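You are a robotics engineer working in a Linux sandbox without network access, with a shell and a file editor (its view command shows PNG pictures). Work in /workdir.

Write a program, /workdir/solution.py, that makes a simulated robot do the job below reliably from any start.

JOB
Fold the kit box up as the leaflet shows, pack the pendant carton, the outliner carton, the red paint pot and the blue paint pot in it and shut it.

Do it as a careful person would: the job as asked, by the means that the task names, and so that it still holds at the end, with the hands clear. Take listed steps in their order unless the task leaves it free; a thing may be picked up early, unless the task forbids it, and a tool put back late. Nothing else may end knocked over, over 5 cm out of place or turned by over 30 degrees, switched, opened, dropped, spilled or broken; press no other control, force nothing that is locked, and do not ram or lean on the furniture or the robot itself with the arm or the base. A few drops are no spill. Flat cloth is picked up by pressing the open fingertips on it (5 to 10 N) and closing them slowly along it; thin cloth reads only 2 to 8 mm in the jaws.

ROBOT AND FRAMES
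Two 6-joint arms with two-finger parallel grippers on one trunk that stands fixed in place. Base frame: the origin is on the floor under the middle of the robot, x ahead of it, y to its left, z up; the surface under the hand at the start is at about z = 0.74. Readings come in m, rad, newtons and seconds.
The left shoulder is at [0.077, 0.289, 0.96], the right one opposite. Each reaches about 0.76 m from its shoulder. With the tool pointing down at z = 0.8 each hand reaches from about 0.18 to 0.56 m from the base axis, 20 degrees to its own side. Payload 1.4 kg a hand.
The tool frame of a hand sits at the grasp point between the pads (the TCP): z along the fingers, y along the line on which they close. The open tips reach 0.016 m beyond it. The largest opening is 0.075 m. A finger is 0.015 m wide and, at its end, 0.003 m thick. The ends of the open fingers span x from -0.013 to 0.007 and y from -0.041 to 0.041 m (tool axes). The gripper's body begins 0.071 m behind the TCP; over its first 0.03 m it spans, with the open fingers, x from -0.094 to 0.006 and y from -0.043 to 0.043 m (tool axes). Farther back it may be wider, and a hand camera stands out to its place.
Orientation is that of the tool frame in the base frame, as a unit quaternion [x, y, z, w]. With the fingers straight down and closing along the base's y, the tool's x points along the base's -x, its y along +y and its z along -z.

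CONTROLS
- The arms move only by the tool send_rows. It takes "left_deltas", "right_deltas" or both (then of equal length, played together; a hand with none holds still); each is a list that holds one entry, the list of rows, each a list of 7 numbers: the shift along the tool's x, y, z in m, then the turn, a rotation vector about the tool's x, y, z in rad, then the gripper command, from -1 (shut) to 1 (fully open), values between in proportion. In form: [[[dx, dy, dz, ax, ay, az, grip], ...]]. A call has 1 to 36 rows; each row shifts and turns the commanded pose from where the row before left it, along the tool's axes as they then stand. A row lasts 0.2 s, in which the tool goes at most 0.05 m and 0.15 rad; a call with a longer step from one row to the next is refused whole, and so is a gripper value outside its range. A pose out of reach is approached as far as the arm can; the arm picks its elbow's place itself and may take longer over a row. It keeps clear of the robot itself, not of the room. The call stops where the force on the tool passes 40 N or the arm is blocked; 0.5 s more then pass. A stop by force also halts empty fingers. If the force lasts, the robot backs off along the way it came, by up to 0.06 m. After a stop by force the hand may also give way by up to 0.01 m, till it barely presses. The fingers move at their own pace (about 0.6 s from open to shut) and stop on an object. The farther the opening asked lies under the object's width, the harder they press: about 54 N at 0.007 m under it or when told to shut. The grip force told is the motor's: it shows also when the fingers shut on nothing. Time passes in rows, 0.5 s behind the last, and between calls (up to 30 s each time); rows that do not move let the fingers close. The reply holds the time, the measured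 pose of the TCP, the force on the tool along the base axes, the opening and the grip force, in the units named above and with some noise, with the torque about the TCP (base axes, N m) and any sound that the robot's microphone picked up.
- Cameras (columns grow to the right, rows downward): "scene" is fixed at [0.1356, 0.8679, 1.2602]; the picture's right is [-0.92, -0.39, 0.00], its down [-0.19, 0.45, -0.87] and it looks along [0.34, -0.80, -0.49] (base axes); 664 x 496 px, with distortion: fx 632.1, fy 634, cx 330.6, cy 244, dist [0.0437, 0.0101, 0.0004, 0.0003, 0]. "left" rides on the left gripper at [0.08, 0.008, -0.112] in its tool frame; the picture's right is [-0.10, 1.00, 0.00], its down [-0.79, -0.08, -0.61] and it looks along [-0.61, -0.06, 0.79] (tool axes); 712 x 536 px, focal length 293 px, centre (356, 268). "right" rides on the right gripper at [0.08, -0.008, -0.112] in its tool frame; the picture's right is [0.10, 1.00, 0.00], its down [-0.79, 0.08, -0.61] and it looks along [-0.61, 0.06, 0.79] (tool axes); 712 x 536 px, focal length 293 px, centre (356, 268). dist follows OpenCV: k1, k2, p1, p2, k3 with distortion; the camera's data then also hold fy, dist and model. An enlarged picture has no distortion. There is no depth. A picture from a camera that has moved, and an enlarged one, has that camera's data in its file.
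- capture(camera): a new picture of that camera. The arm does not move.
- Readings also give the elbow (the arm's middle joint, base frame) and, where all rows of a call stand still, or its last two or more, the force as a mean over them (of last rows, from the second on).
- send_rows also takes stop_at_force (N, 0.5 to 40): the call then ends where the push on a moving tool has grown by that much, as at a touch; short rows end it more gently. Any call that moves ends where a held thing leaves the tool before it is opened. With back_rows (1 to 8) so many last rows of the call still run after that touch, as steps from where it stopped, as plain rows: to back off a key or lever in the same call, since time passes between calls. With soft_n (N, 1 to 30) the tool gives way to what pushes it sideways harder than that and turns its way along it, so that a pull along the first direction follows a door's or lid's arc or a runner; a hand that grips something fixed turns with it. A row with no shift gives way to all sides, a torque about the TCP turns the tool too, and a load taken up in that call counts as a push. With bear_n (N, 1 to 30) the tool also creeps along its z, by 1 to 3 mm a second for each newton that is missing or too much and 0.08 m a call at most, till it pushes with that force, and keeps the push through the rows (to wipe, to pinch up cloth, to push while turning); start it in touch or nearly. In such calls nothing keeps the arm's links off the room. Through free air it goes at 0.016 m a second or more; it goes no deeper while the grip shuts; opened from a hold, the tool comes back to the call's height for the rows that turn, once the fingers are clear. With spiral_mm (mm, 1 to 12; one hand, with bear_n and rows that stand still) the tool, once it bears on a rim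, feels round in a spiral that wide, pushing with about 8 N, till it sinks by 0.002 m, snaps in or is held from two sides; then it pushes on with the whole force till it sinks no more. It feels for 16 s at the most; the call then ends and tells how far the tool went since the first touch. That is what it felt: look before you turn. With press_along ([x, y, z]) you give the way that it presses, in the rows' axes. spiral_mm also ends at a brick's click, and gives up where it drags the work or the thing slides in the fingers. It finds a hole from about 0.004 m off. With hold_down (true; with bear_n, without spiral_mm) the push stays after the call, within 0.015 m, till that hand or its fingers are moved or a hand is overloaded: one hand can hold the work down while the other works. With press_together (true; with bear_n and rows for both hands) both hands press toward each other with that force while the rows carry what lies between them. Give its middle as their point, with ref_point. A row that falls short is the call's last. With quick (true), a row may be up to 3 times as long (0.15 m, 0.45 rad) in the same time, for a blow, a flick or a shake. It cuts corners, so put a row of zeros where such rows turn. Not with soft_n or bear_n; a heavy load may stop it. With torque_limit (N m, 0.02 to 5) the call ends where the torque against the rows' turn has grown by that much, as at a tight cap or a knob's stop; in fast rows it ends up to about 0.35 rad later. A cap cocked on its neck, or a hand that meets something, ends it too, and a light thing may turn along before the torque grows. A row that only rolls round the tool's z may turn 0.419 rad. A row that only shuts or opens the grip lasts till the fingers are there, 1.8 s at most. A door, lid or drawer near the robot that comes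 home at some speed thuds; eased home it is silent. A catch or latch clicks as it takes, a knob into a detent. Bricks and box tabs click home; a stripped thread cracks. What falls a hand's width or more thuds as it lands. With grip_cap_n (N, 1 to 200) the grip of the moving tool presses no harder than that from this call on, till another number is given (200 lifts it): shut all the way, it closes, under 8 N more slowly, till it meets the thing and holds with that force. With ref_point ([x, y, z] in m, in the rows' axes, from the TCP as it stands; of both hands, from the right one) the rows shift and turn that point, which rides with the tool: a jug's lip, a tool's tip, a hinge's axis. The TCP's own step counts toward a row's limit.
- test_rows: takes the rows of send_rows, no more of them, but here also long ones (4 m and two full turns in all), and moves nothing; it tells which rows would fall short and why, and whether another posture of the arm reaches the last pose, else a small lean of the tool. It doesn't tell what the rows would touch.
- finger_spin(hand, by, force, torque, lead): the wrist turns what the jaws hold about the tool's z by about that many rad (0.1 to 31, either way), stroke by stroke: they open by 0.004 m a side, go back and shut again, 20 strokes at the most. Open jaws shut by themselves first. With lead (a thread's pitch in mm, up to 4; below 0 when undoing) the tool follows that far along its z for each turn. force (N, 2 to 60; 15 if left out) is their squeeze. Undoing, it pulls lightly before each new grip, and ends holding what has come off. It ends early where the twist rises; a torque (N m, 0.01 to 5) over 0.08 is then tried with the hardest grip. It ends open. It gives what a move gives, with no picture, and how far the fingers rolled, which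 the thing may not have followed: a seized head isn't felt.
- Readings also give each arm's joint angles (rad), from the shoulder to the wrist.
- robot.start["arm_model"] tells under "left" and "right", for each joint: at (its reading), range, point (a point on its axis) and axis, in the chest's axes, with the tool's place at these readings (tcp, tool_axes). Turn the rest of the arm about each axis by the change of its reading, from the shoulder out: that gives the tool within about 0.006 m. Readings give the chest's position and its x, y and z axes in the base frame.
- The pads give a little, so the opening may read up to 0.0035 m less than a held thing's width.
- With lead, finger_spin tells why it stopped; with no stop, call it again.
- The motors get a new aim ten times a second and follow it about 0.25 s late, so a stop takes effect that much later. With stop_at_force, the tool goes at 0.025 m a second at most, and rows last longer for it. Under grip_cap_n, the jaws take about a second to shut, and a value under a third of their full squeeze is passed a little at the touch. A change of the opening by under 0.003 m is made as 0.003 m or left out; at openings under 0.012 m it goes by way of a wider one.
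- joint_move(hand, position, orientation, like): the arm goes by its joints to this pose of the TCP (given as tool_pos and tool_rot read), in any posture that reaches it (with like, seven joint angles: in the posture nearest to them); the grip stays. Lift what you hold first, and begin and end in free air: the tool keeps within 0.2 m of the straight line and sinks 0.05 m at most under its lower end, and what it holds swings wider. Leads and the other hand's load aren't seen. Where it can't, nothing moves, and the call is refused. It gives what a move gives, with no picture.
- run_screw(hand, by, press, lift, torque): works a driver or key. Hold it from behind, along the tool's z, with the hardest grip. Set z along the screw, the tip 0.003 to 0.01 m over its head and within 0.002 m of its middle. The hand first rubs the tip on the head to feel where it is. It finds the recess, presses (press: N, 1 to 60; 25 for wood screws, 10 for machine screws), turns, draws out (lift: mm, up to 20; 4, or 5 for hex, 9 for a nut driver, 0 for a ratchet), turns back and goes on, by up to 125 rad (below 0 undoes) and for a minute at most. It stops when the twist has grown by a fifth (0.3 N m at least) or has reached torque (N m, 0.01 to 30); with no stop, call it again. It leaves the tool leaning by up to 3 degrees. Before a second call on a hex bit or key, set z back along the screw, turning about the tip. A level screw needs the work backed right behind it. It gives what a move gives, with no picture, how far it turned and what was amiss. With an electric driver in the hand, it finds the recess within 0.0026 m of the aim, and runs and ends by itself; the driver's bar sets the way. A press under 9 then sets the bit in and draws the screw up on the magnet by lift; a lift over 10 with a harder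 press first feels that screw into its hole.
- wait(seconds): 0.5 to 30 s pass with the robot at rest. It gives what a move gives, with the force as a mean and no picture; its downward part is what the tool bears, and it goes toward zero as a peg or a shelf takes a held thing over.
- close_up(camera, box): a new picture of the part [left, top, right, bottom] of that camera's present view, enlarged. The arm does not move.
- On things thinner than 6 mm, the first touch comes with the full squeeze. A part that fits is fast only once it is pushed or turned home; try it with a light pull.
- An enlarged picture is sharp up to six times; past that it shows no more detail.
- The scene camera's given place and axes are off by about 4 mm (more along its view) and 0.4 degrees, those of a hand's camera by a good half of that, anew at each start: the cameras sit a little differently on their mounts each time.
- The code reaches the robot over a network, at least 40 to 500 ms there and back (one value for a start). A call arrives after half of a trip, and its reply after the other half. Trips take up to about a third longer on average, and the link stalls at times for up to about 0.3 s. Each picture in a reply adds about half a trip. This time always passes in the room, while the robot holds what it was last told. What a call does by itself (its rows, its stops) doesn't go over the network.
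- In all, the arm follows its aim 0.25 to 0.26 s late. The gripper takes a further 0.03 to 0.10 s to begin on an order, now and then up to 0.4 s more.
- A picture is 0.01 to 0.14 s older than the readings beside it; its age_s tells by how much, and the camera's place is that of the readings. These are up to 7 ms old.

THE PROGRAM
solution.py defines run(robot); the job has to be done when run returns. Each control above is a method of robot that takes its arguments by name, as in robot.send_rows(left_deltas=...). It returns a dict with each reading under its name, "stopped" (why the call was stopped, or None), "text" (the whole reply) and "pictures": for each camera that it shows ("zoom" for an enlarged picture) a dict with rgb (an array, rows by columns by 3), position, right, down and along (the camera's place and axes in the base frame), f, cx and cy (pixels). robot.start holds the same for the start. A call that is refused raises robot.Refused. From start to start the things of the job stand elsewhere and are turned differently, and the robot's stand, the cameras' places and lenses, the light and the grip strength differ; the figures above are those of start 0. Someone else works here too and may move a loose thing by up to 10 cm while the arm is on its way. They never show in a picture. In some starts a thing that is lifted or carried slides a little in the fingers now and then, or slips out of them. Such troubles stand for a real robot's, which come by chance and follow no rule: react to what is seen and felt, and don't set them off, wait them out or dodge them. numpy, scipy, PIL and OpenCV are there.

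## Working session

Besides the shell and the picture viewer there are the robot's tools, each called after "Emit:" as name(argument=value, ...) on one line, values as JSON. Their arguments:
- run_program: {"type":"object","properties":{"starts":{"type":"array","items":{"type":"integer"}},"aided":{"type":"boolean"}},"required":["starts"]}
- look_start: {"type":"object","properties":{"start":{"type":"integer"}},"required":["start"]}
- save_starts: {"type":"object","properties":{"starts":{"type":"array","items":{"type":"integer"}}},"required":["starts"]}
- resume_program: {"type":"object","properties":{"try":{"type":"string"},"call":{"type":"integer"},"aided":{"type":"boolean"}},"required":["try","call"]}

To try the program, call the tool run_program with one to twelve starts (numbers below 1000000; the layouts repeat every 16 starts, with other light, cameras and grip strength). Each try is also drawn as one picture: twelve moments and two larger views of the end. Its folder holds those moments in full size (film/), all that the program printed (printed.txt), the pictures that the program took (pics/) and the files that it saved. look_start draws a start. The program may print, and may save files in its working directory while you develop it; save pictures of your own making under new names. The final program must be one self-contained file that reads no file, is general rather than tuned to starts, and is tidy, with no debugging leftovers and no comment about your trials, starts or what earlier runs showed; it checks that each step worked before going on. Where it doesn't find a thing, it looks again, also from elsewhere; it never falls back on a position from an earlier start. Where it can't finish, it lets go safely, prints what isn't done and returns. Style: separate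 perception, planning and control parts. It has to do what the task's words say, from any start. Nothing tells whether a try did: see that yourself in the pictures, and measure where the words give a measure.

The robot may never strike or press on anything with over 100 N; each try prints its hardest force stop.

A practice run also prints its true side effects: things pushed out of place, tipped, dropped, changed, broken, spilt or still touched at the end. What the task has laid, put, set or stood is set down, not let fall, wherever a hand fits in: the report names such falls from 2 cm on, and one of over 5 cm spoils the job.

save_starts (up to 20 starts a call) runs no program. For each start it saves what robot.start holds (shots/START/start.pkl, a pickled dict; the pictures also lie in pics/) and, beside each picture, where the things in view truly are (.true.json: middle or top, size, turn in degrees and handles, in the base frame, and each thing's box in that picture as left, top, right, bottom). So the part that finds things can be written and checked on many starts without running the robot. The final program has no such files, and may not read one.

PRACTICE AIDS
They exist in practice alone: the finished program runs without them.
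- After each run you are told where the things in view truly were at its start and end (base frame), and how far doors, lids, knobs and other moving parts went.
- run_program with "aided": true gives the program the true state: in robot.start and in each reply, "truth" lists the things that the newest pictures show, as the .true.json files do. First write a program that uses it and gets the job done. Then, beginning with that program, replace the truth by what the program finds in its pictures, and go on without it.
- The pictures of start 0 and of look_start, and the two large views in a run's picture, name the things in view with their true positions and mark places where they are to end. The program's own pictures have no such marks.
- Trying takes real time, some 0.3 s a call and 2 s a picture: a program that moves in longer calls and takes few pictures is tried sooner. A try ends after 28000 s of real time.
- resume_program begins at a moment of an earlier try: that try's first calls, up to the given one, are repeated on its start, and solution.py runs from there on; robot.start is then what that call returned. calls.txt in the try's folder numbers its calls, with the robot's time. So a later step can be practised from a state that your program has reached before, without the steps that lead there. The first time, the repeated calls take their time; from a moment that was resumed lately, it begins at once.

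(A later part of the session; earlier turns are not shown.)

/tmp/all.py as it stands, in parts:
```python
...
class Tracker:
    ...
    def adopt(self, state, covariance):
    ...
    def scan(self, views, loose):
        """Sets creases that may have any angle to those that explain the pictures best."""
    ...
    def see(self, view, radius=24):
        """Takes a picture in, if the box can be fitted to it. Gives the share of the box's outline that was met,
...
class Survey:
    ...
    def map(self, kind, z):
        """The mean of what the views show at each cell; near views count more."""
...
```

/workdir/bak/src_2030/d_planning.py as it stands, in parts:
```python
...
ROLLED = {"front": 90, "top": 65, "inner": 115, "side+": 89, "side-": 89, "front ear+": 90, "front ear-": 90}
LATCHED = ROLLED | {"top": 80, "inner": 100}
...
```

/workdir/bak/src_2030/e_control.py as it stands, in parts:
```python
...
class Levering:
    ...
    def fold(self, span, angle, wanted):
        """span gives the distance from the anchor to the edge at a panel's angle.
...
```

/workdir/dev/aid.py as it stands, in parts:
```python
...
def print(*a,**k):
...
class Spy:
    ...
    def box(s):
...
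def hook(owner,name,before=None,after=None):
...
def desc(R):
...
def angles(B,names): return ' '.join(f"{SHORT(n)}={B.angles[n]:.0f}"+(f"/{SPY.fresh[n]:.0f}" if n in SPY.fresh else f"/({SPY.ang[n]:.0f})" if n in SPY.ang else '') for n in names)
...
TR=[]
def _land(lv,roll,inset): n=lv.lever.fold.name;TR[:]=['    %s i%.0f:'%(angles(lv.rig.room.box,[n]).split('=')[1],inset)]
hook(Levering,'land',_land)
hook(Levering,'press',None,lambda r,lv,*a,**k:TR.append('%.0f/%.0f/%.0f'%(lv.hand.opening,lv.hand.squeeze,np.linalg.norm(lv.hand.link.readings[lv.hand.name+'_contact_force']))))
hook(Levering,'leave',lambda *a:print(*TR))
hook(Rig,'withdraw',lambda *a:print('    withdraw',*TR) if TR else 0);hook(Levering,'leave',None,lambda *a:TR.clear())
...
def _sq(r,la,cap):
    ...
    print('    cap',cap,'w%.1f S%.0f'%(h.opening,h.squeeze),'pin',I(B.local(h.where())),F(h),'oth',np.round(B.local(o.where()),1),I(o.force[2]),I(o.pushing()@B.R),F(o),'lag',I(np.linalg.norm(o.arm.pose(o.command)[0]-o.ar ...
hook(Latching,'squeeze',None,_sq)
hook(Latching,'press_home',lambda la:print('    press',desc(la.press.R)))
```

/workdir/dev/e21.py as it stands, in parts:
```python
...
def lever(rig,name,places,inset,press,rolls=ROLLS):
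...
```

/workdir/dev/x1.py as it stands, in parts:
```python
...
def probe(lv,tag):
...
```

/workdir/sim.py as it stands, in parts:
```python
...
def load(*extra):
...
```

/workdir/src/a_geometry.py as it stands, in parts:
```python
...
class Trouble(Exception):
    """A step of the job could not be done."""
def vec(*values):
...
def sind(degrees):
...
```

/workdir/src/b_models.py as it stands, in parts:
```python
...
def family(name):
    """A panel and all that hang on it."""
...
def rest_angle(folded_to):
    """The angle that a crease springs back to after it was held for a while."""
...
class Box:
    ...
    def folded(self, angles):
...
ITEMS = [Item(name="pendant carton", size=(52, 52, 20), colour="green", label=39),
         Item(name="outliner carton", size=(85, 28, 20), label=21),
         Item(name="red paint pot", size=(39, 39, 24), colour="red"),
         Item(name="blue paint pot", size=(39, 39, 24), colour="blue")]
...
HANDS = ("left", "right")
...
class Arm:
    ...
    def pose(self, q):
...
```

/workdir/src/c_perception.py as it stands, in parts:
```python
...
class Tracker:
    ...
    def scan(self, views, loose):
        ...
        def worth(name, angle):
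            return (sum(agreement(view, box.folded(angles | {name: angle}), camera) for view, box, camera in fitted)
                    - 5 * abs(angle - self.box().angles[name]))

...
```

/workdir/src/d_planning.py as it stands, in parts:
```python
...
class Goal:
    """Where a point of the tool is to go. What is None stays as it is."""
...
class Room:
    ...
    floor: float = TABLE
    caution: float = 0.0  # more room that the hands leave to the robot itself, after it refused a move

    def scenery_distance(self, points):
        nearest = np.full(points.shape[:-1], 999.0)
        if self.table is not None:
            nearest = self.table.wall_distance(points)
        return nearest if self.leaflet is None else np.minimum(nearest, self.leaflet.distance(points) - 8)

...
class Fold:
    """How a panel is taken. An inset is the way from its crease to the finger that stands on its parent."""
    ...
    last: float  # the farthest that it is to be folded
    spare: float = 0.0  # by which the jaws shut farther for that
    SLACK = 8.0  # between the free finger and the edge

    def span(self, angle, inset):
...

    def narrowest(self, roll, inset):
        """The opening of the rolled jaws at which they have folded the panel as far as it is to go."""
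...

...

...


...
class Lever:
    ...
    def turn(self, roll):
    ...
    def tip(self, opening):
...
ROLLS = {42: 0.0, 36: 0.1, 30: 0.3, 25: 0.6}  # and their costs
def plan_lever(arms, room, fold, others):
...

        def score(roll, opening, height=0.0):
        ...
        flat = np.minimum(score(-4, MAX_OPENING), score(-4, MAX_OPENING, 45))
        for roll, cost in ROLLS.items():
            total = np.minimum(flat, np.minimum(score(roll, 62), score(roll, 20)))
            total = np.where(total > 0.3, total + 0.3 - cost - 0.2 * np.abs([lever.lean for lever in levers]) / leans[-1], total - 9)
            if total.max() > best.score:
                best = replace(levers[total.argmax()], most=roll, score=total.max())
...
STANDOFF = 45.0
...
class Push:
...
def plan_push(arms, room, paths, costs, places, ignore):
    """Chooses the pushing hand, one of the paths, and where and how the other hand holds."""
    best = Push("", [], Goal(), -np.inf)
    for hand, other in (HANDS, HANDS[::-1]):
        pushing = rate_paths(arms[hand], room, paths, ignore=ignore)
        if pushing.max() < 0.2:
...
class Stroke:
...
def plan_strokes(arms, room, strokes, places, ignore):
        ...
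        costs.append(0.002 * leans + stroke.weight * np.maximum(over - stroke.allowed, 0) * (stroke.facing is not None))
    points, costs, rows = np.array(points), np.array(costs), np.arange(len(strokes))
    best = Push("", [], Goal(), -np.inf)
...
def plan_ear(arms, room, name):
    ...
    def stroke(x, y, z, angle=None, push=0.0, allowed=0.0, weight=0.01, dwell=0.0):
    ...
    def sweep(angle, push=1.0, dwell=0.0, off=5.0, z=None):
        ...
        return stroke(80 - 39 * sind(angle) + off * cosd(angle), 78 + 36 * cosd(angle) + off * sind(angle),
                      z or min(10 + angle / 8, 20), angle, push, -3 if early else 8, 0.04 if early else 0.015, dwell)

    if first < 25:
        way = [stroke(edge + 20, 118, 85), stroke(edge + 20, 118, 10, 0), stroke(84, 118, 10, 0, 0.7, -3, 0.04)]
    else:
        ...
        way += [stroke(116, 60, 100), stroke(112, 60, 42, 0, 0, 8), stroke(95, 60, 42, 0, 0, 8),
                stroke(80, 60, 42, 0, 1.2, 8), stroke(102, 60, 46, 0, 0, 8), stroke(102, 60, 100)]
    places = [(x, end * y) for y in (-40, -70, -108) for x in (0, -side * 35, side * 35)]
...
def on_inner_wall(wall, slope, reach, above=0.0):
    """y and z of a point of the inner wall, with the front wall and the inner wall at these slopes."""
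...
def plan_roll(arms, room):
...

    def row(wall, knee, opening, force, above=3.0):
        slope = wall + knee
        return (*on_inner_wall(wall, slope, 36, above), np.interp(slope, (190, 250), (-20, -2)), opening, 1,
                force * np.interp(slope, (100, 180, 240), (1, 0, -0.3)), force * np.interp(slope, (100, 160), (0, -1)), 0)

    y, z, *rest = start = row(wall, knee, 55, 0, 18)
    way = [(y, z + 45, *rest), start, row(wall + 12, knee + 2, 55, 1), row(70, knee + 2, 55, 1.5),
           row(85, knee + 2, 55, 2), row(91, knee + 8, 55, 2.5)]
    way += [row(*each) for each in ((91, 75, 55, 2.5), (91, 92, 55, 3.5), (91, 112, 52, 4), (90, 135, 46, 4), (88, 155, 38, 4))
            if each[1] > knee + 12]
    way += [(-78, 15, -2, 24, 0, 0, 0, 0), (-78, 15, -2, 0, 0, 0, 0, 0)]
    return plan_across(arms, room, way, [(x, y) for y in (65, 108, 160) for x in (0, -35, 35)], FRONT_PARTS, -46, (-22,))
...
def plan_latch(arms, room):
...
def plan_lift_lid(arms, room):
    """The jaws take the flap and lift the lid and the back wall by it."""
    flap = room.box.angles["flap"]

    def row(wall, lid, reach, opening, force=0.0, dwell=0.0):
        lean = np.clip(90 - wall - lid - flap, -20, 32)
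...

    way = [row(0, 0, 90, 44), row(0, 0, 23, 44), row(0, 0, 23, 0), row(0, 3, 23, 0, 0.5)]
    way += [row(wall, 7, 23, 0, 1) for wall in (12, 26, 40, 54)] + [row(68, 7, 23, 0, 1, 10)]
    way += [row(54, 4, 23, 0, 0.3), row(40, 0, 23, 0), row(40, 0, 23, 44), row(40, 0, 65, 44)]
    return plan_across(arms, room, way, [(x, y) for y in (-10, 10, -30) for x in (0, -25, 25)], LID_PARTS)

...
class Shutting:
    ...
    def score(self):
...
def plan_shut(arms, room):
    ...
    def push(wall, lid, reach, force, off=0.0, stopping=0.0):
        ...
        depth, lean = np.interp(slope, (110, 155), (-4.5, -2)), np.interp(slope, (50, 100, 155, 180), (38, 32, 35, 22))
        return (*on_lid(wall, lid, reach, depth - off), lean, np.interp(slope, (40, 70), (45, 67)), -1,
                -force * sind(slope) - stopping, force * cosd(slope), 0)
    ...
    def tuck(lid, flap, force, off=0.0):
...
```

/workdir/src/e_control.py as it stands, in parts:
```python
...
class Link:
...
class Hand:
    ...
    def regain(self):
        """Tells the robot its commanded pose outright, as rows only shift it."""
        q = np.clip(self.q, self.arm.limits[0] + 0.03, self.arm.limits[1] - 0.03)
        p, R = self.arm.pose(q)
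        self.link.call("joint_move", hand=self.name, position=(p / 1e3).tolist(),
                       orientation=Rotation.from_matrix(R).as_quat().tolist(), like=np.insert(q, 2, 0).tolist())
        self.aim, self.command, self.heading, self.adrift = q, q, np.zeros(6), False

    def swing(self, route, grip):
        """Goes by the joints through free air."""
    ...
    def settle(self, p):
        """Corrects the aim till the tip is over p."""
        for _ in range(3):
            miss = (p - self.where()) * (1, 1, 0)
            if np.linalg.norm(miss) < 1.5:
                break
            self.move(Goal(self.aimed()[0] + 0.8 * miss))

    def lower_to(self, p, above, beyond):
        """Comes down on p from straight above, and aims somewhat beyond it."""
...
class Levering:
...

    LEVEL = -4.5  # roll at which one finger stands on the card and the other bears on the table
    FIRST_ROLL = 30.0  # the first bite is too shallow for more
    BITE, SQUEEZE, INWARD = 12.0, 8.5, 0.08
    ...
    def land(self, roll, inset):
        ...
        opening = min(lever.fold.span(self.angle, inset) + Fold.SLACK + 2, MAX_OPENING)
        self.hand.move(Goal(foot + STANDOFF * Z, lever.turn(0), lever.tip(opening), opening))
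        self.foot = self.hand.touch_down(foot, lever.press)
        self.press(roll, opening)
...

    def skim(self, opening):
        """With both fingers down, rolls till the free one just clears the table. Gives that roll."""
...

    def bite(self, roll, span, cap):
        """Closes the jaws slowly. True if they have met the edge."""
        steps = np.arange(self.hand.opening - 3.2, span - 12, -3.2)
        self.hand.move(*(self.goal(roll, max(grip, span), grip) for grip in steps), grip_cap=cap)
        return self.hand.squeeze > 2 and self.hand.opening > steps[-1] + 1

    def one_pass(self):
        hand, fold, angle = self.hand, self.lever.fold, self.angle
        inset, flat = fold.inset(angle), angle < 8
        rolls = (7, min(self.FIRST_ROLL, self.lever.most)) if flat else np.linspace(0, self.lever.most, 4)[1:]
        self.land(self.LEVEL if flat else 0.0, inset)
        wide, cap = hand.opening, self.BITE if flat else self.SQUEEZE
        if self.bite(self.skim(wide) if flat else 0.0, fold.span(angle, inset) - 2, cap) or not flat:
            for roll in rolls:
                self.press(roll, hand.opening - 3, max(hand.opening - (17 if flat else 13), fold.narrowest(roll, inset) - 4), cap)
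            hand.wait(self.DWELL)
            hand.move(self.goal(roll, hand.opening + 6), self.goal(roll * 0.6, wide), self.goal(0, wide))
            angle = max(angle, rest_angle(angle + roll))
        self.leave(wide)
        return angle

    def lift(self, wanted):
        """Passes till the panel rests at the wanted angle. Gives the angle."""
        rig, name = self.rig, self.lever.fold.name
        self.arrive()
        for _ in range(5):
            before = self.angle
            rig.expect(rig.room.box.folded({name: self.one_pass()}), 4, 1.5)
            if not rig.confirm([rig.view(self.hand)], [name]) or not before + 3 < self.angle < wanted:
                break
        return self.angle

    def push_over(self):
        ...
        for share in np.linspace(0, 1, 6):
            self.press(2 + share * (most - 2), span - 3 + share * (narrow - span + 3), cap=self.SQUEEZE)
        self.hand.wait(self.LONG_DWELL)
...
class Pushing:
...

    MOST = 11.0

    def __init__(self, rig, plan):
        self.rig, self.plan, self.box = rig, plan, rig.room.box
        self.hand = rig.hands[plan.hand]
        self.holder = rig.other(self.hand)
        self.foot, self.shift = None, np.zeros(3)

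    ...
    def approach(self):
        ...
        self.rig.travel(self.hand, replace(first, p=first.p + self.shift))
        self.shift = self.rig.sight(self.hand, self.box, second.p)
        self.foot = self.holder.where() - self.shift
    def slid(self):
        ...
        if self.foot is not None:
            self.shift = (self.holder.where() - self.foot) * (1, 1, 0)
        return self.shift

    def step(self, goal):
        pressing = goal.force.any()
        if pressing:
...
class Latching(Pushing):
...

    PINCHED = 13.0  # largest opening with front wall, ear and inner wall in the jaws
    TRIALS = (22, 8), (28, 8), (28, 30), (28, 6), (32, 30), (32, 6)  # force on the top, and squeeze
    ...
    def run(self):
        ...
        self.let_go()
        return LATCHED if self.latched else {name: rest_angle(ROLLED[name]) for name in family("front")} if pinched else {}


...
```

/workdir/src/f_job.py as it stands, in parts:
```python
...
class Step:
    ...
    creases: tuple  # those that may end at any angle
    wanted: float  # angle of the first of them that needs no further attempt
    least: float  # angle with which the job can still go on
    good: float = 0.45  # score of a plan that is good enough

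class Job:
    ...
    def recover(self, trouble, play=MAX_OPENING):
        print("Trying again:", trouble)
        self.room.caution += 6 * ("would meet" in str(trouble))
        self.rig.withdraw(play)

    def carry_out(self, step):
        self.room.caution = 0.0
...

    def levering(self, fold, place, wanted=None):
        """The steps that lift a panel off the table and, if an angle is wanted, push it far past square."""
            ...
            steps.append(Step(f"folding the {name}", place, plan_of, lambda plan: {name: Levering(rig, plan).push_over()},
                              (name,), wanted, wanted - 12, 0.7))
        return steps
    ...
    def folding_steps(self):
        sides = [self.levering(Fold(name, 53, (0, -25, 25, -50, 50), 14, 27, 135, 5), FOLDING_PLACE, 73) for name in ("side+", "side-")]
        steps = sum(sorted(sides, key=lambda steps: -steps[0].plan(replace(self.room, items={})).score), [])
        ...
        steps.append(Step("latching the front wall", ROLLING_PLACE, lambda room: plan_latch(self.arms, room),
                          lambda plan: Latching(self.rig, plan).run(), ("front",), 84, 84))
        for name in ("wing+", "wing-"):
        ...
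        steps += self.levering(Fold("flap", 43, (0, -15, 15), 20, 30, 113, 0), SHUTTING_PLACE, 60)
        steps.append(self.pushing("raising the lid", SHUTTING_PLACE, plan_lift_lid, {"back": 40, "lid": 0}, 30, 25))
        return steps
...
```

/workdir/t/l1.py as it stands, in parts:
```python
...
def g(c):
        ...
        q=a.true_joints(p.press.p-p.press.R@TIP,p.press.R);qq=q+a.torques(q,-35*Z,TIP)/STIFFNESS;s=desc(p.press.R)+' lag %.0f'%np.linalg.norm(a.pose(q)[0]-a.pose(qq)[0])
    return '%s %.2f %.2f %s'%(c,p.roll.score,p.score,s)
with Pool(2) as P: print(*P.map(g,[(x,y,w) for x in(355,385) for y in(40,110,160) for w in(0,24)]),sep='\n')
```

```bash
cd /workdir; python3 - <<'E'
import pickle
for r in ('054_start1','054_start4','054_start12','054_start9','054_start2'):
    D=pickle.load(open(f'runs/{r}/data.pkl','rb'));print(r);last=None
    for i,s in enumerate(D['shots']):
        if 'ear' in s['step']:
            t=(s['step'][12:],)+tuple(round(s['ang'].get(k,-9),1) for k in('front','top','back','side+','side-'))
            if t!=last: print('  ',s['n'],*t)
            last=t
E
ls runs/054_start1/film; ls runs/054_start1/pics | sed -n 112,135p | tr '\n' ' '
```

```text
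054_start1
   243 back ear+ -0.0 1.4 -0.0 80.4 78.9
   251 back ear+ -0.1 1.4 -0.0 80.4 78.9
   269 back ear+ 0.0 1.4 -0.2 74.6 78.9
   271 back ear+ 0.0 1.3 -0.2 74.6 78.9
   274 back ear- 0.0 1.3 -0.2 74.6 78.9
   297 back ear- 0.0 1.3 -0.0 74.6 74.1
   302 front ear+ 0.0 1.3 -0.0 74.6 74.1
   331 front ear+ -0.0 1.2 0.0 81.1 74.1
   335 front ear- -0.0 1.2 0.0 81.1 74.1
   387 front ear- 0.0 1.2 0.0 80.7 75.6
   423 front ear- 0.0 1.2 0.0 80.6 75.9
054_start4
   299 back ear+ -0.0 1.4 -0.0 78.4 78.8
   307 back ear+ -0.1 1.4 -0.1 78.4 78.8
   324 back ear+ 0.0 1.4 -0.1 73.9 78.8
   329 back ear- 0.0 1.4 -0.1 73.9 78.8
   337 back ear- 0.0 1.3 -0.1 73.9 78.8
   355 back ear- 0.0 1.3 0.0 73.9 73.8
   359 front ear+ 0.0 1.3 0.0 73.9 73.8
   367 front ear+ 0.0 1.3 0.0 73.9 73.7
   391 front ear+ 0.0 1.2 0.0 79.4 73.7
   396 front ear- 0.0 1.2 0.0 79.4 73.7
   426 front ear- 0.0 1.2 -0.0 79.3 79.4
054_start12
   262 back ear+ 0.0 1.4 -0.0 78.4 72.4
   270 back ear+ -0.1 1.4 -0.0 78.4 72.4
   288 back ear+ 0.0 1.4 -0.1 73.6 72.4
   293 back ear- 0.0 1.4 -0.1 73.6 72.4
   301 back ear- 0.1 1.3 0.0 73.6 72.3
   318 back ear- 0.1 1.3 0.0 73.6 68.8
   323 front ear+ 0.1 1.3 0.0 73.6 68.8
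   354 front ear+ 0.1 1.2 -0.0 80.1 68.8
   358 front ear- 0.1 1.2 -0.0 80.1 68.8
   387 front ear- -0.0 1.1 0.0 80.0 73.0
054_start9
   355 back ear+ -0.1 -0.2 0.0 80.1 83.1
   362 back ear+ -0.0 0.4 -0.0 80.1 83.1
   380 back ear+ 0.0 0.4 -0.1 74.4 83.0
   385 back ear- 0.0 0.4 -0.1 74.4 83.0
   410 back ear- 0.0 0.4 -0.0 74.4 78.0
   415 front ear+ 0.0 0.4 -0.0 74.4 78.0
   445 front ear+ 0.0 0.5 0.0 81.4 78.0
   450 front ear- 0.0 0.5 0.0 81.4 78.0
   455 front ear- 0.0 0.5 0.1 81.4 78.0
   479 front ear- -0.0 0.5 0.0 81.4 83.7
054_start2
   243 back ear+ -0.0 1.4 0.0 81.9 81.5
   249 back ear+ 0.1 1.4 -0.0 81.7 81.3
   254 back ear+ 0.1 1.3 -0.0 81.7 81.3
   262 back ear+ -0.1 1.3 -0.0 81.7 81.3
   279 back ear+ 0.0 1.3 -0.2 73.4 81.3
   284 back ear- 0.0 1.3 -0.2 73.4 81.3
   292 back ear- 0.1 1.3 0.0 73.4 81.3
   300 back ear- 0.1 1.2 0.0 73.4 81.3
   347 back ear- 0.1 1.2 -0.0 73.4 73.3
   351 front ear+ 0.1 1.2 -0.0 73.4 73.3
   381 front ear+ -0.0 1.1 0.0 83.0 73.3
   387 front ear- -0.0 1.1 0.0 83.0 73.3
   395 front ear- 0.1 1.1 0.1 83.0 73.3
   419 front ear- 0.0 1.1 0.1 83.0 82.1
00_0s.png
01_42s.png
02_85s.png
03_126s.png
04_213s.png
05_311s.png
06_446s.png
07_617s.png
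08_853s.png
09_1009s.png
10_1184s.png
11_1323s.png
378_left.png 380_left.json 380_left.png 383_left.json 383_left.png 389_right.json 389_right.png 399_right.json 399_right.png 401_left.json 401_left.png 403_left.json 403_left.png 412_right.json 412_right.png 437_left.json 437_left.png 440_left.json 440_left.png 442_left.json 442_left.png 449_right.json 449_right.png 474_left.json 
```

```bash
cd /workdir; python3 - <<'E'
import pickle,cv2,numpy as np
D=pickle.load(open('runs/054_start1/data.pkl','rb'))
ims=[cv2.imdecode(D['shots'][i]['pic']['rgb'],1)[...,::-1] for i in (55,56,63,65)]
cv2.imwrite('/tmp/m.png',np.vstack([np.hstack(ims[:2]),np.hstack(ims[2:])]))
E
```

```text
(no output)
```

View /tmp/m.png

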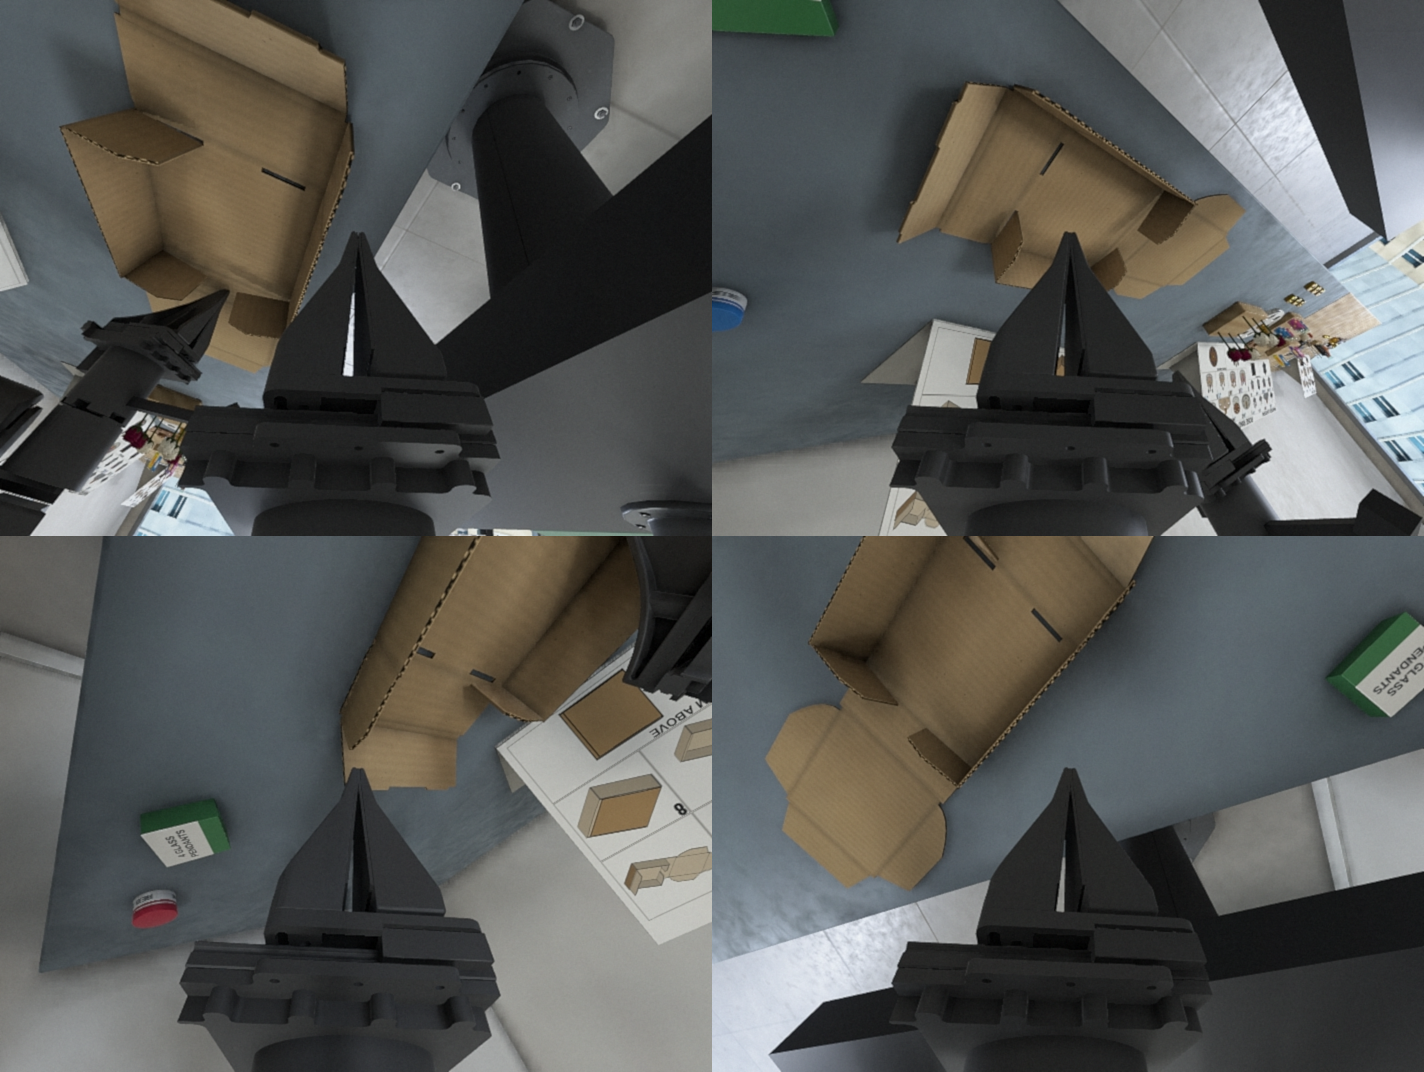

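```bash
cd /workdir; mkdir -p bak/054; cp src/*.py dev/aid.py bak/054/
python3 - <<'E'
import re
def sub(f,a,b,n=1):
    s=open(f).read(); assert s.count(a)>=1,(f,a); assert n!=1 or s.count(a)==1,(f,a,s.count(a)); open(f,'w').write(s.replace(a,b))
d,e,f='src/d_planning.py','src/e_control.py','src/f_job.py'
# whims
sub(d,'''    caution: float = 0.0  # more room that the hands leave to the robot itself, after it refused a move
''','''    caution: float = 0.0  # more room that the hands leave to the robot itself, after it refused a move
    attempt: int = 0  # at the present step

    def whims(self, count):
        """Random costs, so that a step that went wrong is tried in another way."""
        return np.random.default_rng(self.attempt).uniform(0, 0.12 * min(self.attempt, 3), count)
''')
sub(d,'''        for roll, cost in ROLLS.items():
            total = np.minimum(flat, np.minimum(score(roll, 62), score(roll, 20)))
            total = np.where(total > 0.3, total + 0.3 - cost - 0.2 * np.abs([lever.lean for lever in levers]) / leans[-1], total - 9)
''','''        costs = 0.2 * np.abs([lever.lean for lever in levers]) / leans[-1] + room.whims(len(levers))
        for roll, cost in ROLLS.items():
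            total = np.minimum(flat, np.minimum(score(roll, 62), score(roll, 20)))
            total = np.where(total > 0.3, total + 0.3 - cost - costs, total - 9)
''')
sub(d,'''    best = Push("", [], Goal(), -np.inf)
    for hand, other in (HANDS, HANDS[::-1]):
        pushing = rate_paths''','''    best, costs = Push("", [], Goal(), -np.inf), costs + room.whims(len(costs)) / 2
    for hand, other in (HANDS, HANDS[::-1]):
        pushing = rate_paths''')
sub(d,'''    points, costs, rows = np.array(points), np.array(costs), np.arange(len(strokes))''','''    points, costs, rows = np.array(points), np.array(costs) + room.whims(len(turns)) / 3, np.arange(len(strokes))''')
# ears
sub(d,'z or min(10 + angle / 8, 20)','z or min(15 + angle / 12, 21)')
sub(d,'stroke(edge + 20, 118, 10, 0), stroke(84, 118, 10, 0, 0.7, -3, 0.04)]','stroke(edge + 20, 118, 15, 0), stroke(85, 118, 15, 0, 0.7, -3, 0.04)]')
sub(d,'stroke(80, 60, 42, 0, 1.2, 8),','stroke(78, 60, 42, 0, 1.2, 8, dwell=2),')
# roll
sub(d,'''    def row(wall, knee, opening, force, above=3.0):
        slope = wall + knee
        return (*on_inner_wall(wall, slope, 36, above),''','''    def row(wall, knee, opening, force, reach=36.0, above=3.0):
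        slope = wall + knee
        return (*on_inner_wall(wall, slope, reach, above),''')
sub(d,'''    y, z, *rest = start = row(wall, knee, 55, 0, 18)
    way = [(y, z + 45, *rest), start, row(wall + 12, knee + 2, 55, 1), row(70, knee + 2, 55, 1.5),
           row(85, knee + 2, 55, 2), row(91, knee + 8, 55, 2.5)]
    way += [row(*each) for each in ((91, 75, 55, 2.5), (91, 92, 55, 3.5), (91, 112, 52, 4), (90, 135, 46, 4), (88, 155, 38, 4))
            if each[1] > knee + 12]
''','''    y, z, *rest = start = row(wall, knee, 55, 0, 24, 20)
    way = [(y, z + 55, *rest), start]  # near the crease at first, or the inner wall would give way too soon
    way += [row(angle, knee + give, 55, force, 21, 4) for angle, give, force
            in ((min(wall + 12, 64), 2, 1), (70, 4, 1.5), (84, 6, 2.5), (93, 8, 3))]
    way += [row(*each) for each in ((92, 72, 55, 2.5, 30), (91, 92, 55, 3.5), (91, 112, 52, 4), (90, 135, 46, 4), (88, 155, 38, 4))
            if each[1] > knee + 12]
''')
# lid
sub(d,'''    flap = room.box.angles["flap"]

    def row(wall, lid, reach, opening, force=0.0, dwell=0.0):''','''    first, flap = room.box.angles["back"], room.box.angles["flap"]

    def row(wall, lid, reach, opening, force=0.0, dwell=0.0):''')
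sub(d,'''    way = [row(0, 0, 90, 44), row(0, 0, 23, 44), row(0, 0, 23, 0), row(0, 3, 23, 0, 0.5)]
    way += [row(wall, 7, 23, 0, 1) for wall in (12, 26, 40, 54)] + [row(68, 7, 23, 0, 1, 10)]
    way += [row(54, 4, 23, 0, 0.3), row(40, 0, 23, 0), row(40, 0, 23, 44), row(40, 0, 65, 44)]
''','''    way = [row(first, 0, 90, 44), row(first, 0, 23, 44), row(first, 0, 23, 0), row(first, 3, 23, 0, 0.5)]
    way += [row(wall, 7, 23, 0, 1) for wall in (12, 26, 40, 52, 64) if wall > first] + [row(76, 6, 23, 0, 1, 18)]
    way += [row(58, 4, 23, 0, 0.3), row(40, 0, 23, 0), row(40, 0, 23, 44), row(40, 0, 65, 44)]
''')
sub(d,"np.interp(slope, (40, 70), (45, 67)), -1,","np.interp(slope, (25, 70), (15, 67)), -1,")
sub(d,'''    spare: float = 0.0  # by which the jaws shut farther for that
''','''    spare: float = 0.0  # by which the jaws shut farther for that
    squeeze: float = 8.5  # and how hard
''')
# control
sub(e,'''        q = np.clip(self.q, self.arm.limits[0] + 0.03, self.arm.limits[1] - 0.03)
        p, R = self.arm.pose(q)
        self.link.call("joint_move", hand=self.name, position=(p / 1e3).tolist(),
                       orientation=Rotation.from_matrix(R).as_quat().tolist(), like=np.insert(q, 2, 0).tolist())
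        self.aim, self.command, self.heading, self.adrift = q, q, np.zeros(6), False
''','''        q = np.clip(self.q, self.arm.limits[0] + 0.03, self.arm.limits[1] - 0.03)
        p, R = self.arm.pose(q)
        with suppress(Trouble):
            self.link.call("joint_move", hand=self.name, position=(p / 1e3).tolist(),
                           orientation=Rotation.from_matrix(R).as_quat().tolist(), like=np.insert(q, 2, 0).tolist())
            self.aim, self.command, self.heading, self.adrift = q, q, np.zeros(6), False
''')
sub(e,'''    LEVEL = -4.5  # roll at which one finger stands on the card and the other bears on the table
    FIRST_ROLL''','''    CLEAR = 2.5  # roll at which one finger stands on the card and the other is surely off the table
    FIRST_ROLL''')
sub(e,'''        self.hand.move(Goal(foot + STANDOFF * Z, lever.turn(0), lever.tip(opening), opening))
''','''        self.hand.move(Goal(foot + STANDOFF * Z, lever.turn(roll), lever.tip(opening), opening))
''')
s=open(e).read();a=s.index('    def skim(');b=s.index('    def bite(')
open(e,'w').write(s[:a]+'''    def probe(self, opening):
        """Rolls the free finger down till the table holds it back. Gives the roll at which it just touches."""
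        anchor, least = self.lever.tip(opening), np.inf
        for roll in np.arange(1.2, -8, -0.8):
            self.press(roll, opening)
            behind = self.hand.where(anchor * (1, -1, 1))[2] - self.hand.where(anchor)[2] - opening * sind(roll)
            least = min(least, behind)
            if behind > least + 1.3:
                break
        return roll + np.degrees((behind - least - 0.5) / opening)

'''+s[b:])
sub(e,'self.land(self.LEVEL if flat else 0.0, inset)','self.land(self.CLEAR if flat else 0.0, inset)')
sub(e,'self.skim(wide)','self.probe(wide)')
sub(e,'''            before = self.angle
            rig.expect(rig.room.box.folded({name: self.one_pass()}), 4, 1.5)
            if not rig.confirm([rig.view(self.hand)], [name]) or not before + 3 < self.angle < wanted:
                break
''','''            before, after = self.angle, self.one_pass()
            rig.expect(rig.room.box.folded({name: after}), 4, 1.5)
            if after == before < 8 or not rig.confirm([rig.view(self.hand)], [name]) or not before + 3 < self.angle < wanted:
                break
''')
sub(e,"span - 3 + share * (narrow - span + 3), cap=self.SQUEEZE)","span - 3 + share * (narrow - span + 3), cap=fold.squeeze)")
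sub(e,'''    MOST = 11.0
''','''    MOST = 11.0
    LEEWAY = 18.0  # how far the blank may slide
''')
sub(e,'''            self.shift = (self.holder.where() - self.foot) * (1, 1, 0)
        return self.shift
''','''            self.shift = (self.holder.where() - self.foot) * (1, 1, 0)
            if np.linalg.norm(self.shift - self.first_shift) > self.LEEWAY:
                raise Trouble("the box slides instead of folding")
        return self.shift
''')
sub(e,"self.foot, self.shift = None, np.zeros(3)","self.foot, self.shift, self.first_shift = None, np.zeros(3), np.zeros(3)")
sub(e,"self.shift = self.rig.sight(self.hand, self.box, second.p)","self.shift = self.first_shift = self.rig.sight(self.hand, self.box, second.p)")
s=open(e).read();a=s.index('    PINCHED = 13.0');b=s.index('    def __init__(self, rig, plan):\n        super()')
open(e,'w').write(s[:a]+'''    PINCHED = 6.0, 12.0, 26.0  # openings with front wall, ear and inner wall in the jaws: least, snug, largest
    TRIALS = (22, 8), (28, 8), (28, 50), (28, 6), (32, 50), (32, 6)  # force on the top, and squeeze

'''+s[b:])
sub(e,'''        for _ in range(3):
            self.hand.trim = self.hand.trim * 0.4
            self.hand.move(replace(self.plan.path[-1], p=self.plan.path[-1].p + self.slid()), *[Goal()] * 3, grip_cap=30)
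        self.hand.trim = np.zeros(6)
        self.squeeze(8)
        return self.hand.opening < self.PINCHED
''','''        """The ears stand proud of the wall, and the inner wall has to wedge them down."""
        least, snug, largest = self.PINCHED
        for number, cap in enumerate((30, 30, 50, 50, 50, 50, 50)):
            if number > 2 and self.hand.opening < snug:
                break
            self.hand.trim = self.hand.trim * (0.4 if self.hand.opening < largest else 1.0)
            self.hand.move(replace(self.plan.path[-1], p=self.plan.path[-1].p + self.slid()), *[Goal()] * 8, grip_cap=cap)
        self.hand.trim, pinched = np.zeros(6), least < self.hand.opening < largest
        if self.hand.opening < snug:
            self.squeeze(8)
        return pinched
''')
sub(e,'''        return LATCHED if self.latched else {name: rest_angle(ROLLED[name]) for name in family("front")} if pinched else {}
''','''        return LATCHED if self.latched else {"front": 52, "top": 25 if pinched else 8, "inner": 72 if pinched else 62}
''')
# job
sub(f,'''    wanted: float  # angle of the first of them that needs no further attempt
    least: float  # angle with which the job can still go on
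''','''    wanted: float  # angle of the first of them that needs no further attempt
    least: float  # angle with which the job goes on after several attempts
''')
s=open(f).read();a=s.index('    def carry_out(');b=s.index('    def levering(')
open(f,'w').write(s[:a]+'''    def look_over(self, expected, loose=()):
        for _ in range(3):
            try:
                return self.rig.inspect(expected, loose)
            except Trouble as trouble:
                self.recover(trouble)
        raise Trouble("the box is not to be seen as it should be")

    def carry_out(self, step):
        room = self.room
        room.caution = 0.0
        for room.attempt in range(8):
            try:
                expected = step.do(self.arrange(step))
            except Trouble as trouble:
                self.recover(trouble)
                expected = {}
            self.look_over(room.box.folded(expected), step.creases)
            if room.box.angles[step.creases[0]] >= np.interp(room.attempt, (0, 4), (step.wanted, step.least)):
                room.attempt = 0
                return
        raise Trouble(f"{step.what} did not work")

'''+s[b:])
sub(f,'self.room.caution += 6 *','self.room.caution += 8 *')
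sub(f,'(name,), wanted, wanted - 12, 0.7))','(name,), wanted, wanted - 6, 0.7))')
sub(f,'Fold(name, 53, (0, -25, 25, -50, 50), 14, 27, 135, 5), FOLDING_PLACE, 73)','Fold(name, 53, (0, -25, 25, -50, 50), 14, 27, 135, 7, 13), FOLDING_PLACE, 79)')
sub(f,'Latching(self.rig, plan).run(), ("front",), 84, 84))','Latching(self.rig, plan).run(), ("front", "inner"), 84, 84))')
sub(f,'{"back": 40, "lid": 0}, 30, 25))','{"back": 36, "lid": 0}, 24, 15))')
sub('src/c_perception.py','- 5 * abs(angle - self.box().angles[name]))','- 5 * min(abs(angle - self.box().angles[name]), 35))')
E
cat t/v2.py | head -40
```

```text
from s1 import *
from v1 import hulls
S=[(320,110,1040,-90,0,0),(310,290,1040,55,0,0),(370,320,1050,40,-18,-18),(420,180,1050,-10,-25,0)]
gx,gy=np.meshgrid(np.arange(900,50,-4.),np.arange(700,-700,-4.),indexing='ij');P=np.stack([gx,gy,740+0*gx],-1);tot=np.zeros(gx.shape);ims=[]
for h in HANDS:
    a=A[h];sg=1 if h=='left' else -1;m=np.zeros((536,712),np.uint8)
    for H in hulls(0):
        Q=(np.array(H)-a.lens)@a.lens_turn;cv2.fillConvexPoly(m,cv2.convexHull(np.int32(Q[:,:2]/np.maximum(Q[:,2:],5)*293+(356,268))),1)
    for x,y,z,yaw,lx,ly in S:
        q=a.true_joints(vec(x,sg*y,z),tool_turn(sg*yaw,lx,sg*ly));c,C=a.camera_pose(q);M,r=a.spheres(q,0);print(h,q.round(2),a.margin(q).round(2),c.round(),'ymax',(abs(M[:,1])+r).max().round(),'xmax',(M[:,0]+r).max().round())
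        Q=(P-c)@C;uv=(Q[...,:2]/np.maximum(Q[...,2:],1)*293+(356,268)).astype(np.float32);v=cv2.remap(1-m,uv[...,0],uv[...,1],0)*(np.linalg.norm(P-c,axis=-1)<700);tot+=v
        if h=='left': ims.append(v*255)
ims+=[np.minimum(tot*50,255),(tot>0)*255]
for im in ims: im[::25]=128;im[:,::25]=128
cv2.imwrite('/tmp/m.png',np.vstack([np.hstack(ims[:3]),np.hstack(ims[3:])]).astype(np.uint8))
```

```bash
cd /workdir; python3 - <<'E'
f='src/f_job.py';s=open(f).read()
s=s.replace("self.look_over(room.box.folded(expected), step.creases)","self.look_over(room.box.folded(expected), step.creases[:1] if expected is LATCHED else step.creases)")
open(f,'w').write(s)
E
cat > t/v3.py <<'E'
"replay the recorded scans: v3.py run-prefix [step filter]"
from rp import *
from multiprocessing import Pool
def cases(D):
    S=[s for s in D['shots'] if s['cam']!='scene']
    for i,s in enumerate(S):
        for c in s.get('scan',[])[-1:]:
            ang=dict(s['ang'])
            for t in S[i+1:i+6]:
                if t['step']==s['step'] and t['n']-s['n']<6: ang.update(t['fresh'])
            yield S[i+1-c['n']:i+1],c,ang
def one(run):
    D,A,T=opened(run);out=[]
    for shots,c,ang in cases(D):
        if len(sys.argv)>2 and sys.argv[2] not in shots[-1]['step']: continue
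        T.adopt(*c['before']);V=[view_of(A,s) for s in shots];pri=T.box().angles;T.scan(V,c['loose']);sc=T.box().angles;sh=[T.see(v,45) for v in V]
        for n in c['loose']:
            out.append((run,shots[-1]['n'],n,len(V),round(pri[n]),round(sc[n]),round(T.box().angles[n]),round(ang.get(n,-99)),any(n in s['fresh'] for s in shots)))
    return out
if __name__=='__main__':
    R=[os.path.basename(d) for d in sorted(glob.glob('/workdir/runs/'+sys.argv[1]+'*'))]
    O=sum(Pool(2).map(one,R,1),[]);print(len(O),'cases')
    for o in O:
        if abs(o[6]-o[7])>5 and o[8]: print(*o)
    for k in('side','ear','wing','flap','inner','front','back'):
        e=[o[6]-o[7] for o in O if o[8] and (k in o[2] and (k=='ear' or 'ear' not in o[2]))];print(k,len(e),np.percentile(e,[5,25,50,75,95]) if e else '')
E
cd t; time python3 v3.py 054
```

```text
186 cases
054_start12 291 back ear+ 2 90 108 109 89 True
054_start2 49 side+ 1 18 12 11 19 True
054_start2 192 side- 2 81 90 88 82 True
054_start2 422 front ear- 2 90 108 114 94 True
054_start2 529 wing+ 1 18 24 13 0 True
054_start2 542 wing+ 1 26 18 10 0 True
054_start2 564 wing+ 1 18 24 14 0 True
054_start2 579 wing+ 1 26 18 10 0 True
054_start2 609 wing+ 1 18 18 10 1 True
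054_start2 624 wing+ 1 28 18 10 2 True
054_start2 645 wing+ 1 19 19 12 3 True
054_start2 661 wing+ 1 29 18 12 2 True
054_start2 680 wing+ 1 19 19 13 3 True
054_start2 693 wing+ 1 30 18 11 2 True
054_start2 712 wing+ 1 19 24 15 3 True
054_start2 728 wing+ 1 31 18 13 3 True
054_start2 749 wing+ 1 19 19 14 3 True
054_start4 197 side- 1 18 24 22 12 True
054_start9 50 side+ 1 18 18 13 19 True
054_start9 896 wing+ 1 18 24 14 0 True
054_start9 912 wing+ 1 30 18 11 0 True
054_start9 934 wing+ 1 18 12 8 0 True
side 55 [-3.3  0.   0.   1.   3. ]
ear 25 [-0.8  0.   1.   2.  17. ]
wing 35 [-1.   0.   1.  10.  13.3]
flap 4 [1.1 1.8 2.  2.  2. ]
inner 25 [-2.   0.   1.   1.   2.8]
front 25 [-3.  -2.  -1.   0.   0.8]
back 4 [-2.  -2.  -1.5 -1.  -1. ]
real	0m54.059s
user	1m40.088s
sys	0m0.574s
```

```bash
cd /workdir; python3 - <<'E'
def sub(f,a,b,n=1):
    s=open(f).read(); assert s.count(a)==1,(f,a,s.count(a)); open(f,'w').write(s.replace(a,b))
d,e,f,c='src/d_planning.py','src/e_control.py','src/f_job.py','src/c_perception.py'
sub(c,'0:116:6','0:97:6')
s=open(e).read();a=s.index('    def bite(');b=s.index('    def lift(self, wanted)')
open(e,'w').write(s[:a]+'''    def bite(self, roll, span, cap):
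        """Closes the jaws slowly on the edge. A free finger that sticks on the table is eased."""
        for eased in (0, 0.5, 1.0):
            steps = np.arange(self.hand.opening - 3.2, span - 14, -3.2)
            self.hand.move(*(self.goal(roll + eased, max(grip, span - 2), grip) for grip in steps), grip_cap=cap)
            if self.hand.opening < span + 4:
                break

    def one_pass(self):
        """Gives the angle at which the panel should rest afterward."""
        hand, fold, angle = self.hand, self.lever.fold, self.angle
        inset, flat = fold.inset(angle), angle < 8
        rolls = (7, min(self.FIRST_ROLL, self.lever.most)) if flat else np.linspace(0, self.lever.most, 4)[1:]
        self.land(self.CLEAR if flat else 0.0, inset)
        wide, cap, rolled = hand.opening, self.BITE if flat else self.SQUEEZE, 0.0
        self.bite(self.probe(wide) if flat else 0.0, fold.span(angle, inset), cap)
        for roll in rolls:
            if hand.squeeze > 2 or not flat:
                self.press(roll, hand.opening - 3, max(hand.opening - (17 if flat else 13), fold.narrowest(roll, inset) - 4), cap)
                rolled = roll
        if rolled > 10:
            hand.wait(self.DWELL)
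            hand.move(self.goal(rolled, hand.opening + 6), self.goal(rolled * 0.6, wide), self.goal(0, wide))
            angle = max(angle, rest_angle(angle + rolled))
        self.leave(wide)
        return angle

'''+s[b:])
# dev log of the probe
a='dev/aid.py'
sub(a,"hook(Levering,'leave',lambda *a:print(*TR))","""def _pr(r,lv,roll,*a,**k):
    if not PROBE: return
    h=lv.hand;t=lv.lever.tip(h.opening);TR[-1]='%.1f'%(h.where(t*(1,-1,1))[2]-h.where(t)[2]-h.opening*sind(roll))
PROBE=[]
hook(Levering,'press',None,_pr);hook(Levering,'probe',lambda *a:PROBE.append(1),lambda r,*a:(PROBE.clear(),TR.append('r%.1f'%r)))
hook(Levering,'bite',None,lambda r,lv,*a:TR.append('b%.0f/%.0f'%(lv.hand.opening,lv.hand.squeeze)))
hook(Levering,'leave',lambda *a:print(*TR))""")
sub(a,"hook(Levering,'land',_land)","hook(Levering,'land',lambda *a:(PROBE.clear(),_land(*a)))")
sub(a,"hook(Latching,'squeeze',None,_sq)","hook(Latching,'squeeze',None,_sq);hook(Latching,'pinch',None,lambda r,la:_sq(r,la,'pinched'))")
E
cd t; python3 v3.py 054 ear;  cat > p7.py <<'E'
from s1 import *
T={'side+':80,'side-':80,'back ear+':90,'back ear-':90,'front ear+':88,'front ear-':88}
for pl in((372,125,14),(372,40,12),(372,40,0)):
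  for st in({'front':38,'inner':48},{'front':52,'top':20,'inner':72}):
    p=plan_latch(A,room_of(box(*pl,T|st)));print(pl,st,p.roll.hand,'%.2f %.2f'%(p.roll.score,p.score))
L=T|LATCHED|{'wing+':94,'wing-':94,'flap':68}
for pl in((372,15,0),(380,10,0),(372,40,12)):
  for b in(0,20):
    p=plan_lift_lid(A,room_of(box(*pl,L|{'back':b})));print(pl,b,p.hand,'%.2f'%p.score)
  for b in(16,24,36,45):
    p=plan_shut(A,room_of(box(*pl,L|{'back':b})));print(pl,b,'%.2f %.2f'%(p.over.score,p.tuck.score))
  R=room_of(box(*pl,L|{'back':35}))
  for it,(x,y) in zip(ITEMS,((390,-300),(270,-280),(330,-240),(480,-300))):
    it=replace(it,origin=vec(x,y,740),yaw=20);R.items[it.name]=it
  for it in list(R.items.values()):
    p=plan_packing(A,R,it);print('  ',it.name,p.hand,'%.2f'%p.score,desc(p.goal(p.item).R),desc(p.goal(p.target).R));R.items[it.name]=p.target
E
time python3 p7.py
```

```text
25 cases
side 0 
ear 25 [-0.8  0.   1.   2.   3.8]
wing 0 
flap 0 
inner 0 
front 0 
back 0 
(372, 125, 14) {'front': 38, 'inner': 48} right 0.94 0.83
(372, 125, 14) {'front': 52, 'top': 20, 'inner': 72} right 0.94 0.83
(372, 40, 12) {'front': 38, 'inner': 48} right 0.94 0.35
(372, 40, 12) {'front': 52, 'top': 20, 'inner': 72} right 0.94 0.35
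(372, 40, 0) {'front': 38, 'inner': 48} right 0.88 0.37
(372, 40, 0) {'front': 52, 'top': 20, 'inner': 72} right 0.88 0.37
(372, 15, 0) 0 left 0.81
(372, 15, 0) 20 left 0.81
(372, 15, 0) 16 1.00 1.00
(372, 15, 0) 24 1.00 1.00
(372, 15, 0) 36 1.00 1.00
(372, 15, 0) 45 1.00 1.00
   pendant carton right 0.58 (18 -20,-15) (88 7,-24)
   outliner carton right -0.23 (20 -0,-0) (90 -0,-0)
   red paint pot right 0.82 (50 -0,-0) (30 -0,-0)
   blue paint pot right 0.79 (-70 -4,11) (-0 -12,0)
(380, 10, 0) 0 left 0.81
(380, 10, 0) 20 left 0.81
(380, 10, 0) 16 1.00 1.00
(380, 10, 0) 24 1.00 1.00
(380, 10, 0) 36 1.00 1.00
(380, 10, 0) 45 1.00 1.00
   pendant carton right 0.58 (18 -20,-15) (88 7,-24)
   outliner carton right -0.22 (20 -0,-0) (90 -0,-0)
   red paint pot right 0.82 (-40 -0,-0) (30 -0,-0)
   blue paint pot right 0.79 (-70 -4,11) (-0 -12,0)
(372, 40, 12) 0  -inf
(372, 40, 12) 20 left 0.81
(372, 40, 12) 16 1.00 1.00
(372, 40, 12) 24 1.00 1.00
(372, 40, 12) 36 1.00 1.00
(372, 40, 12) 45 1.00 1.00
   pendant carton right 0.58 (18 -20,-15) (100 12,-22)
   outliner carton right -0.24 (20 -0,-0) (-78 -0,-0)
   red paint pot right 0.84 (-40 -0,-0) (42 -0,-0)
   blue paint pot right 0.79 (50 -8,-9) (12 -12,-2)
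real	0m7.913s
user	0m11.802s
sys	0m0.732s
```

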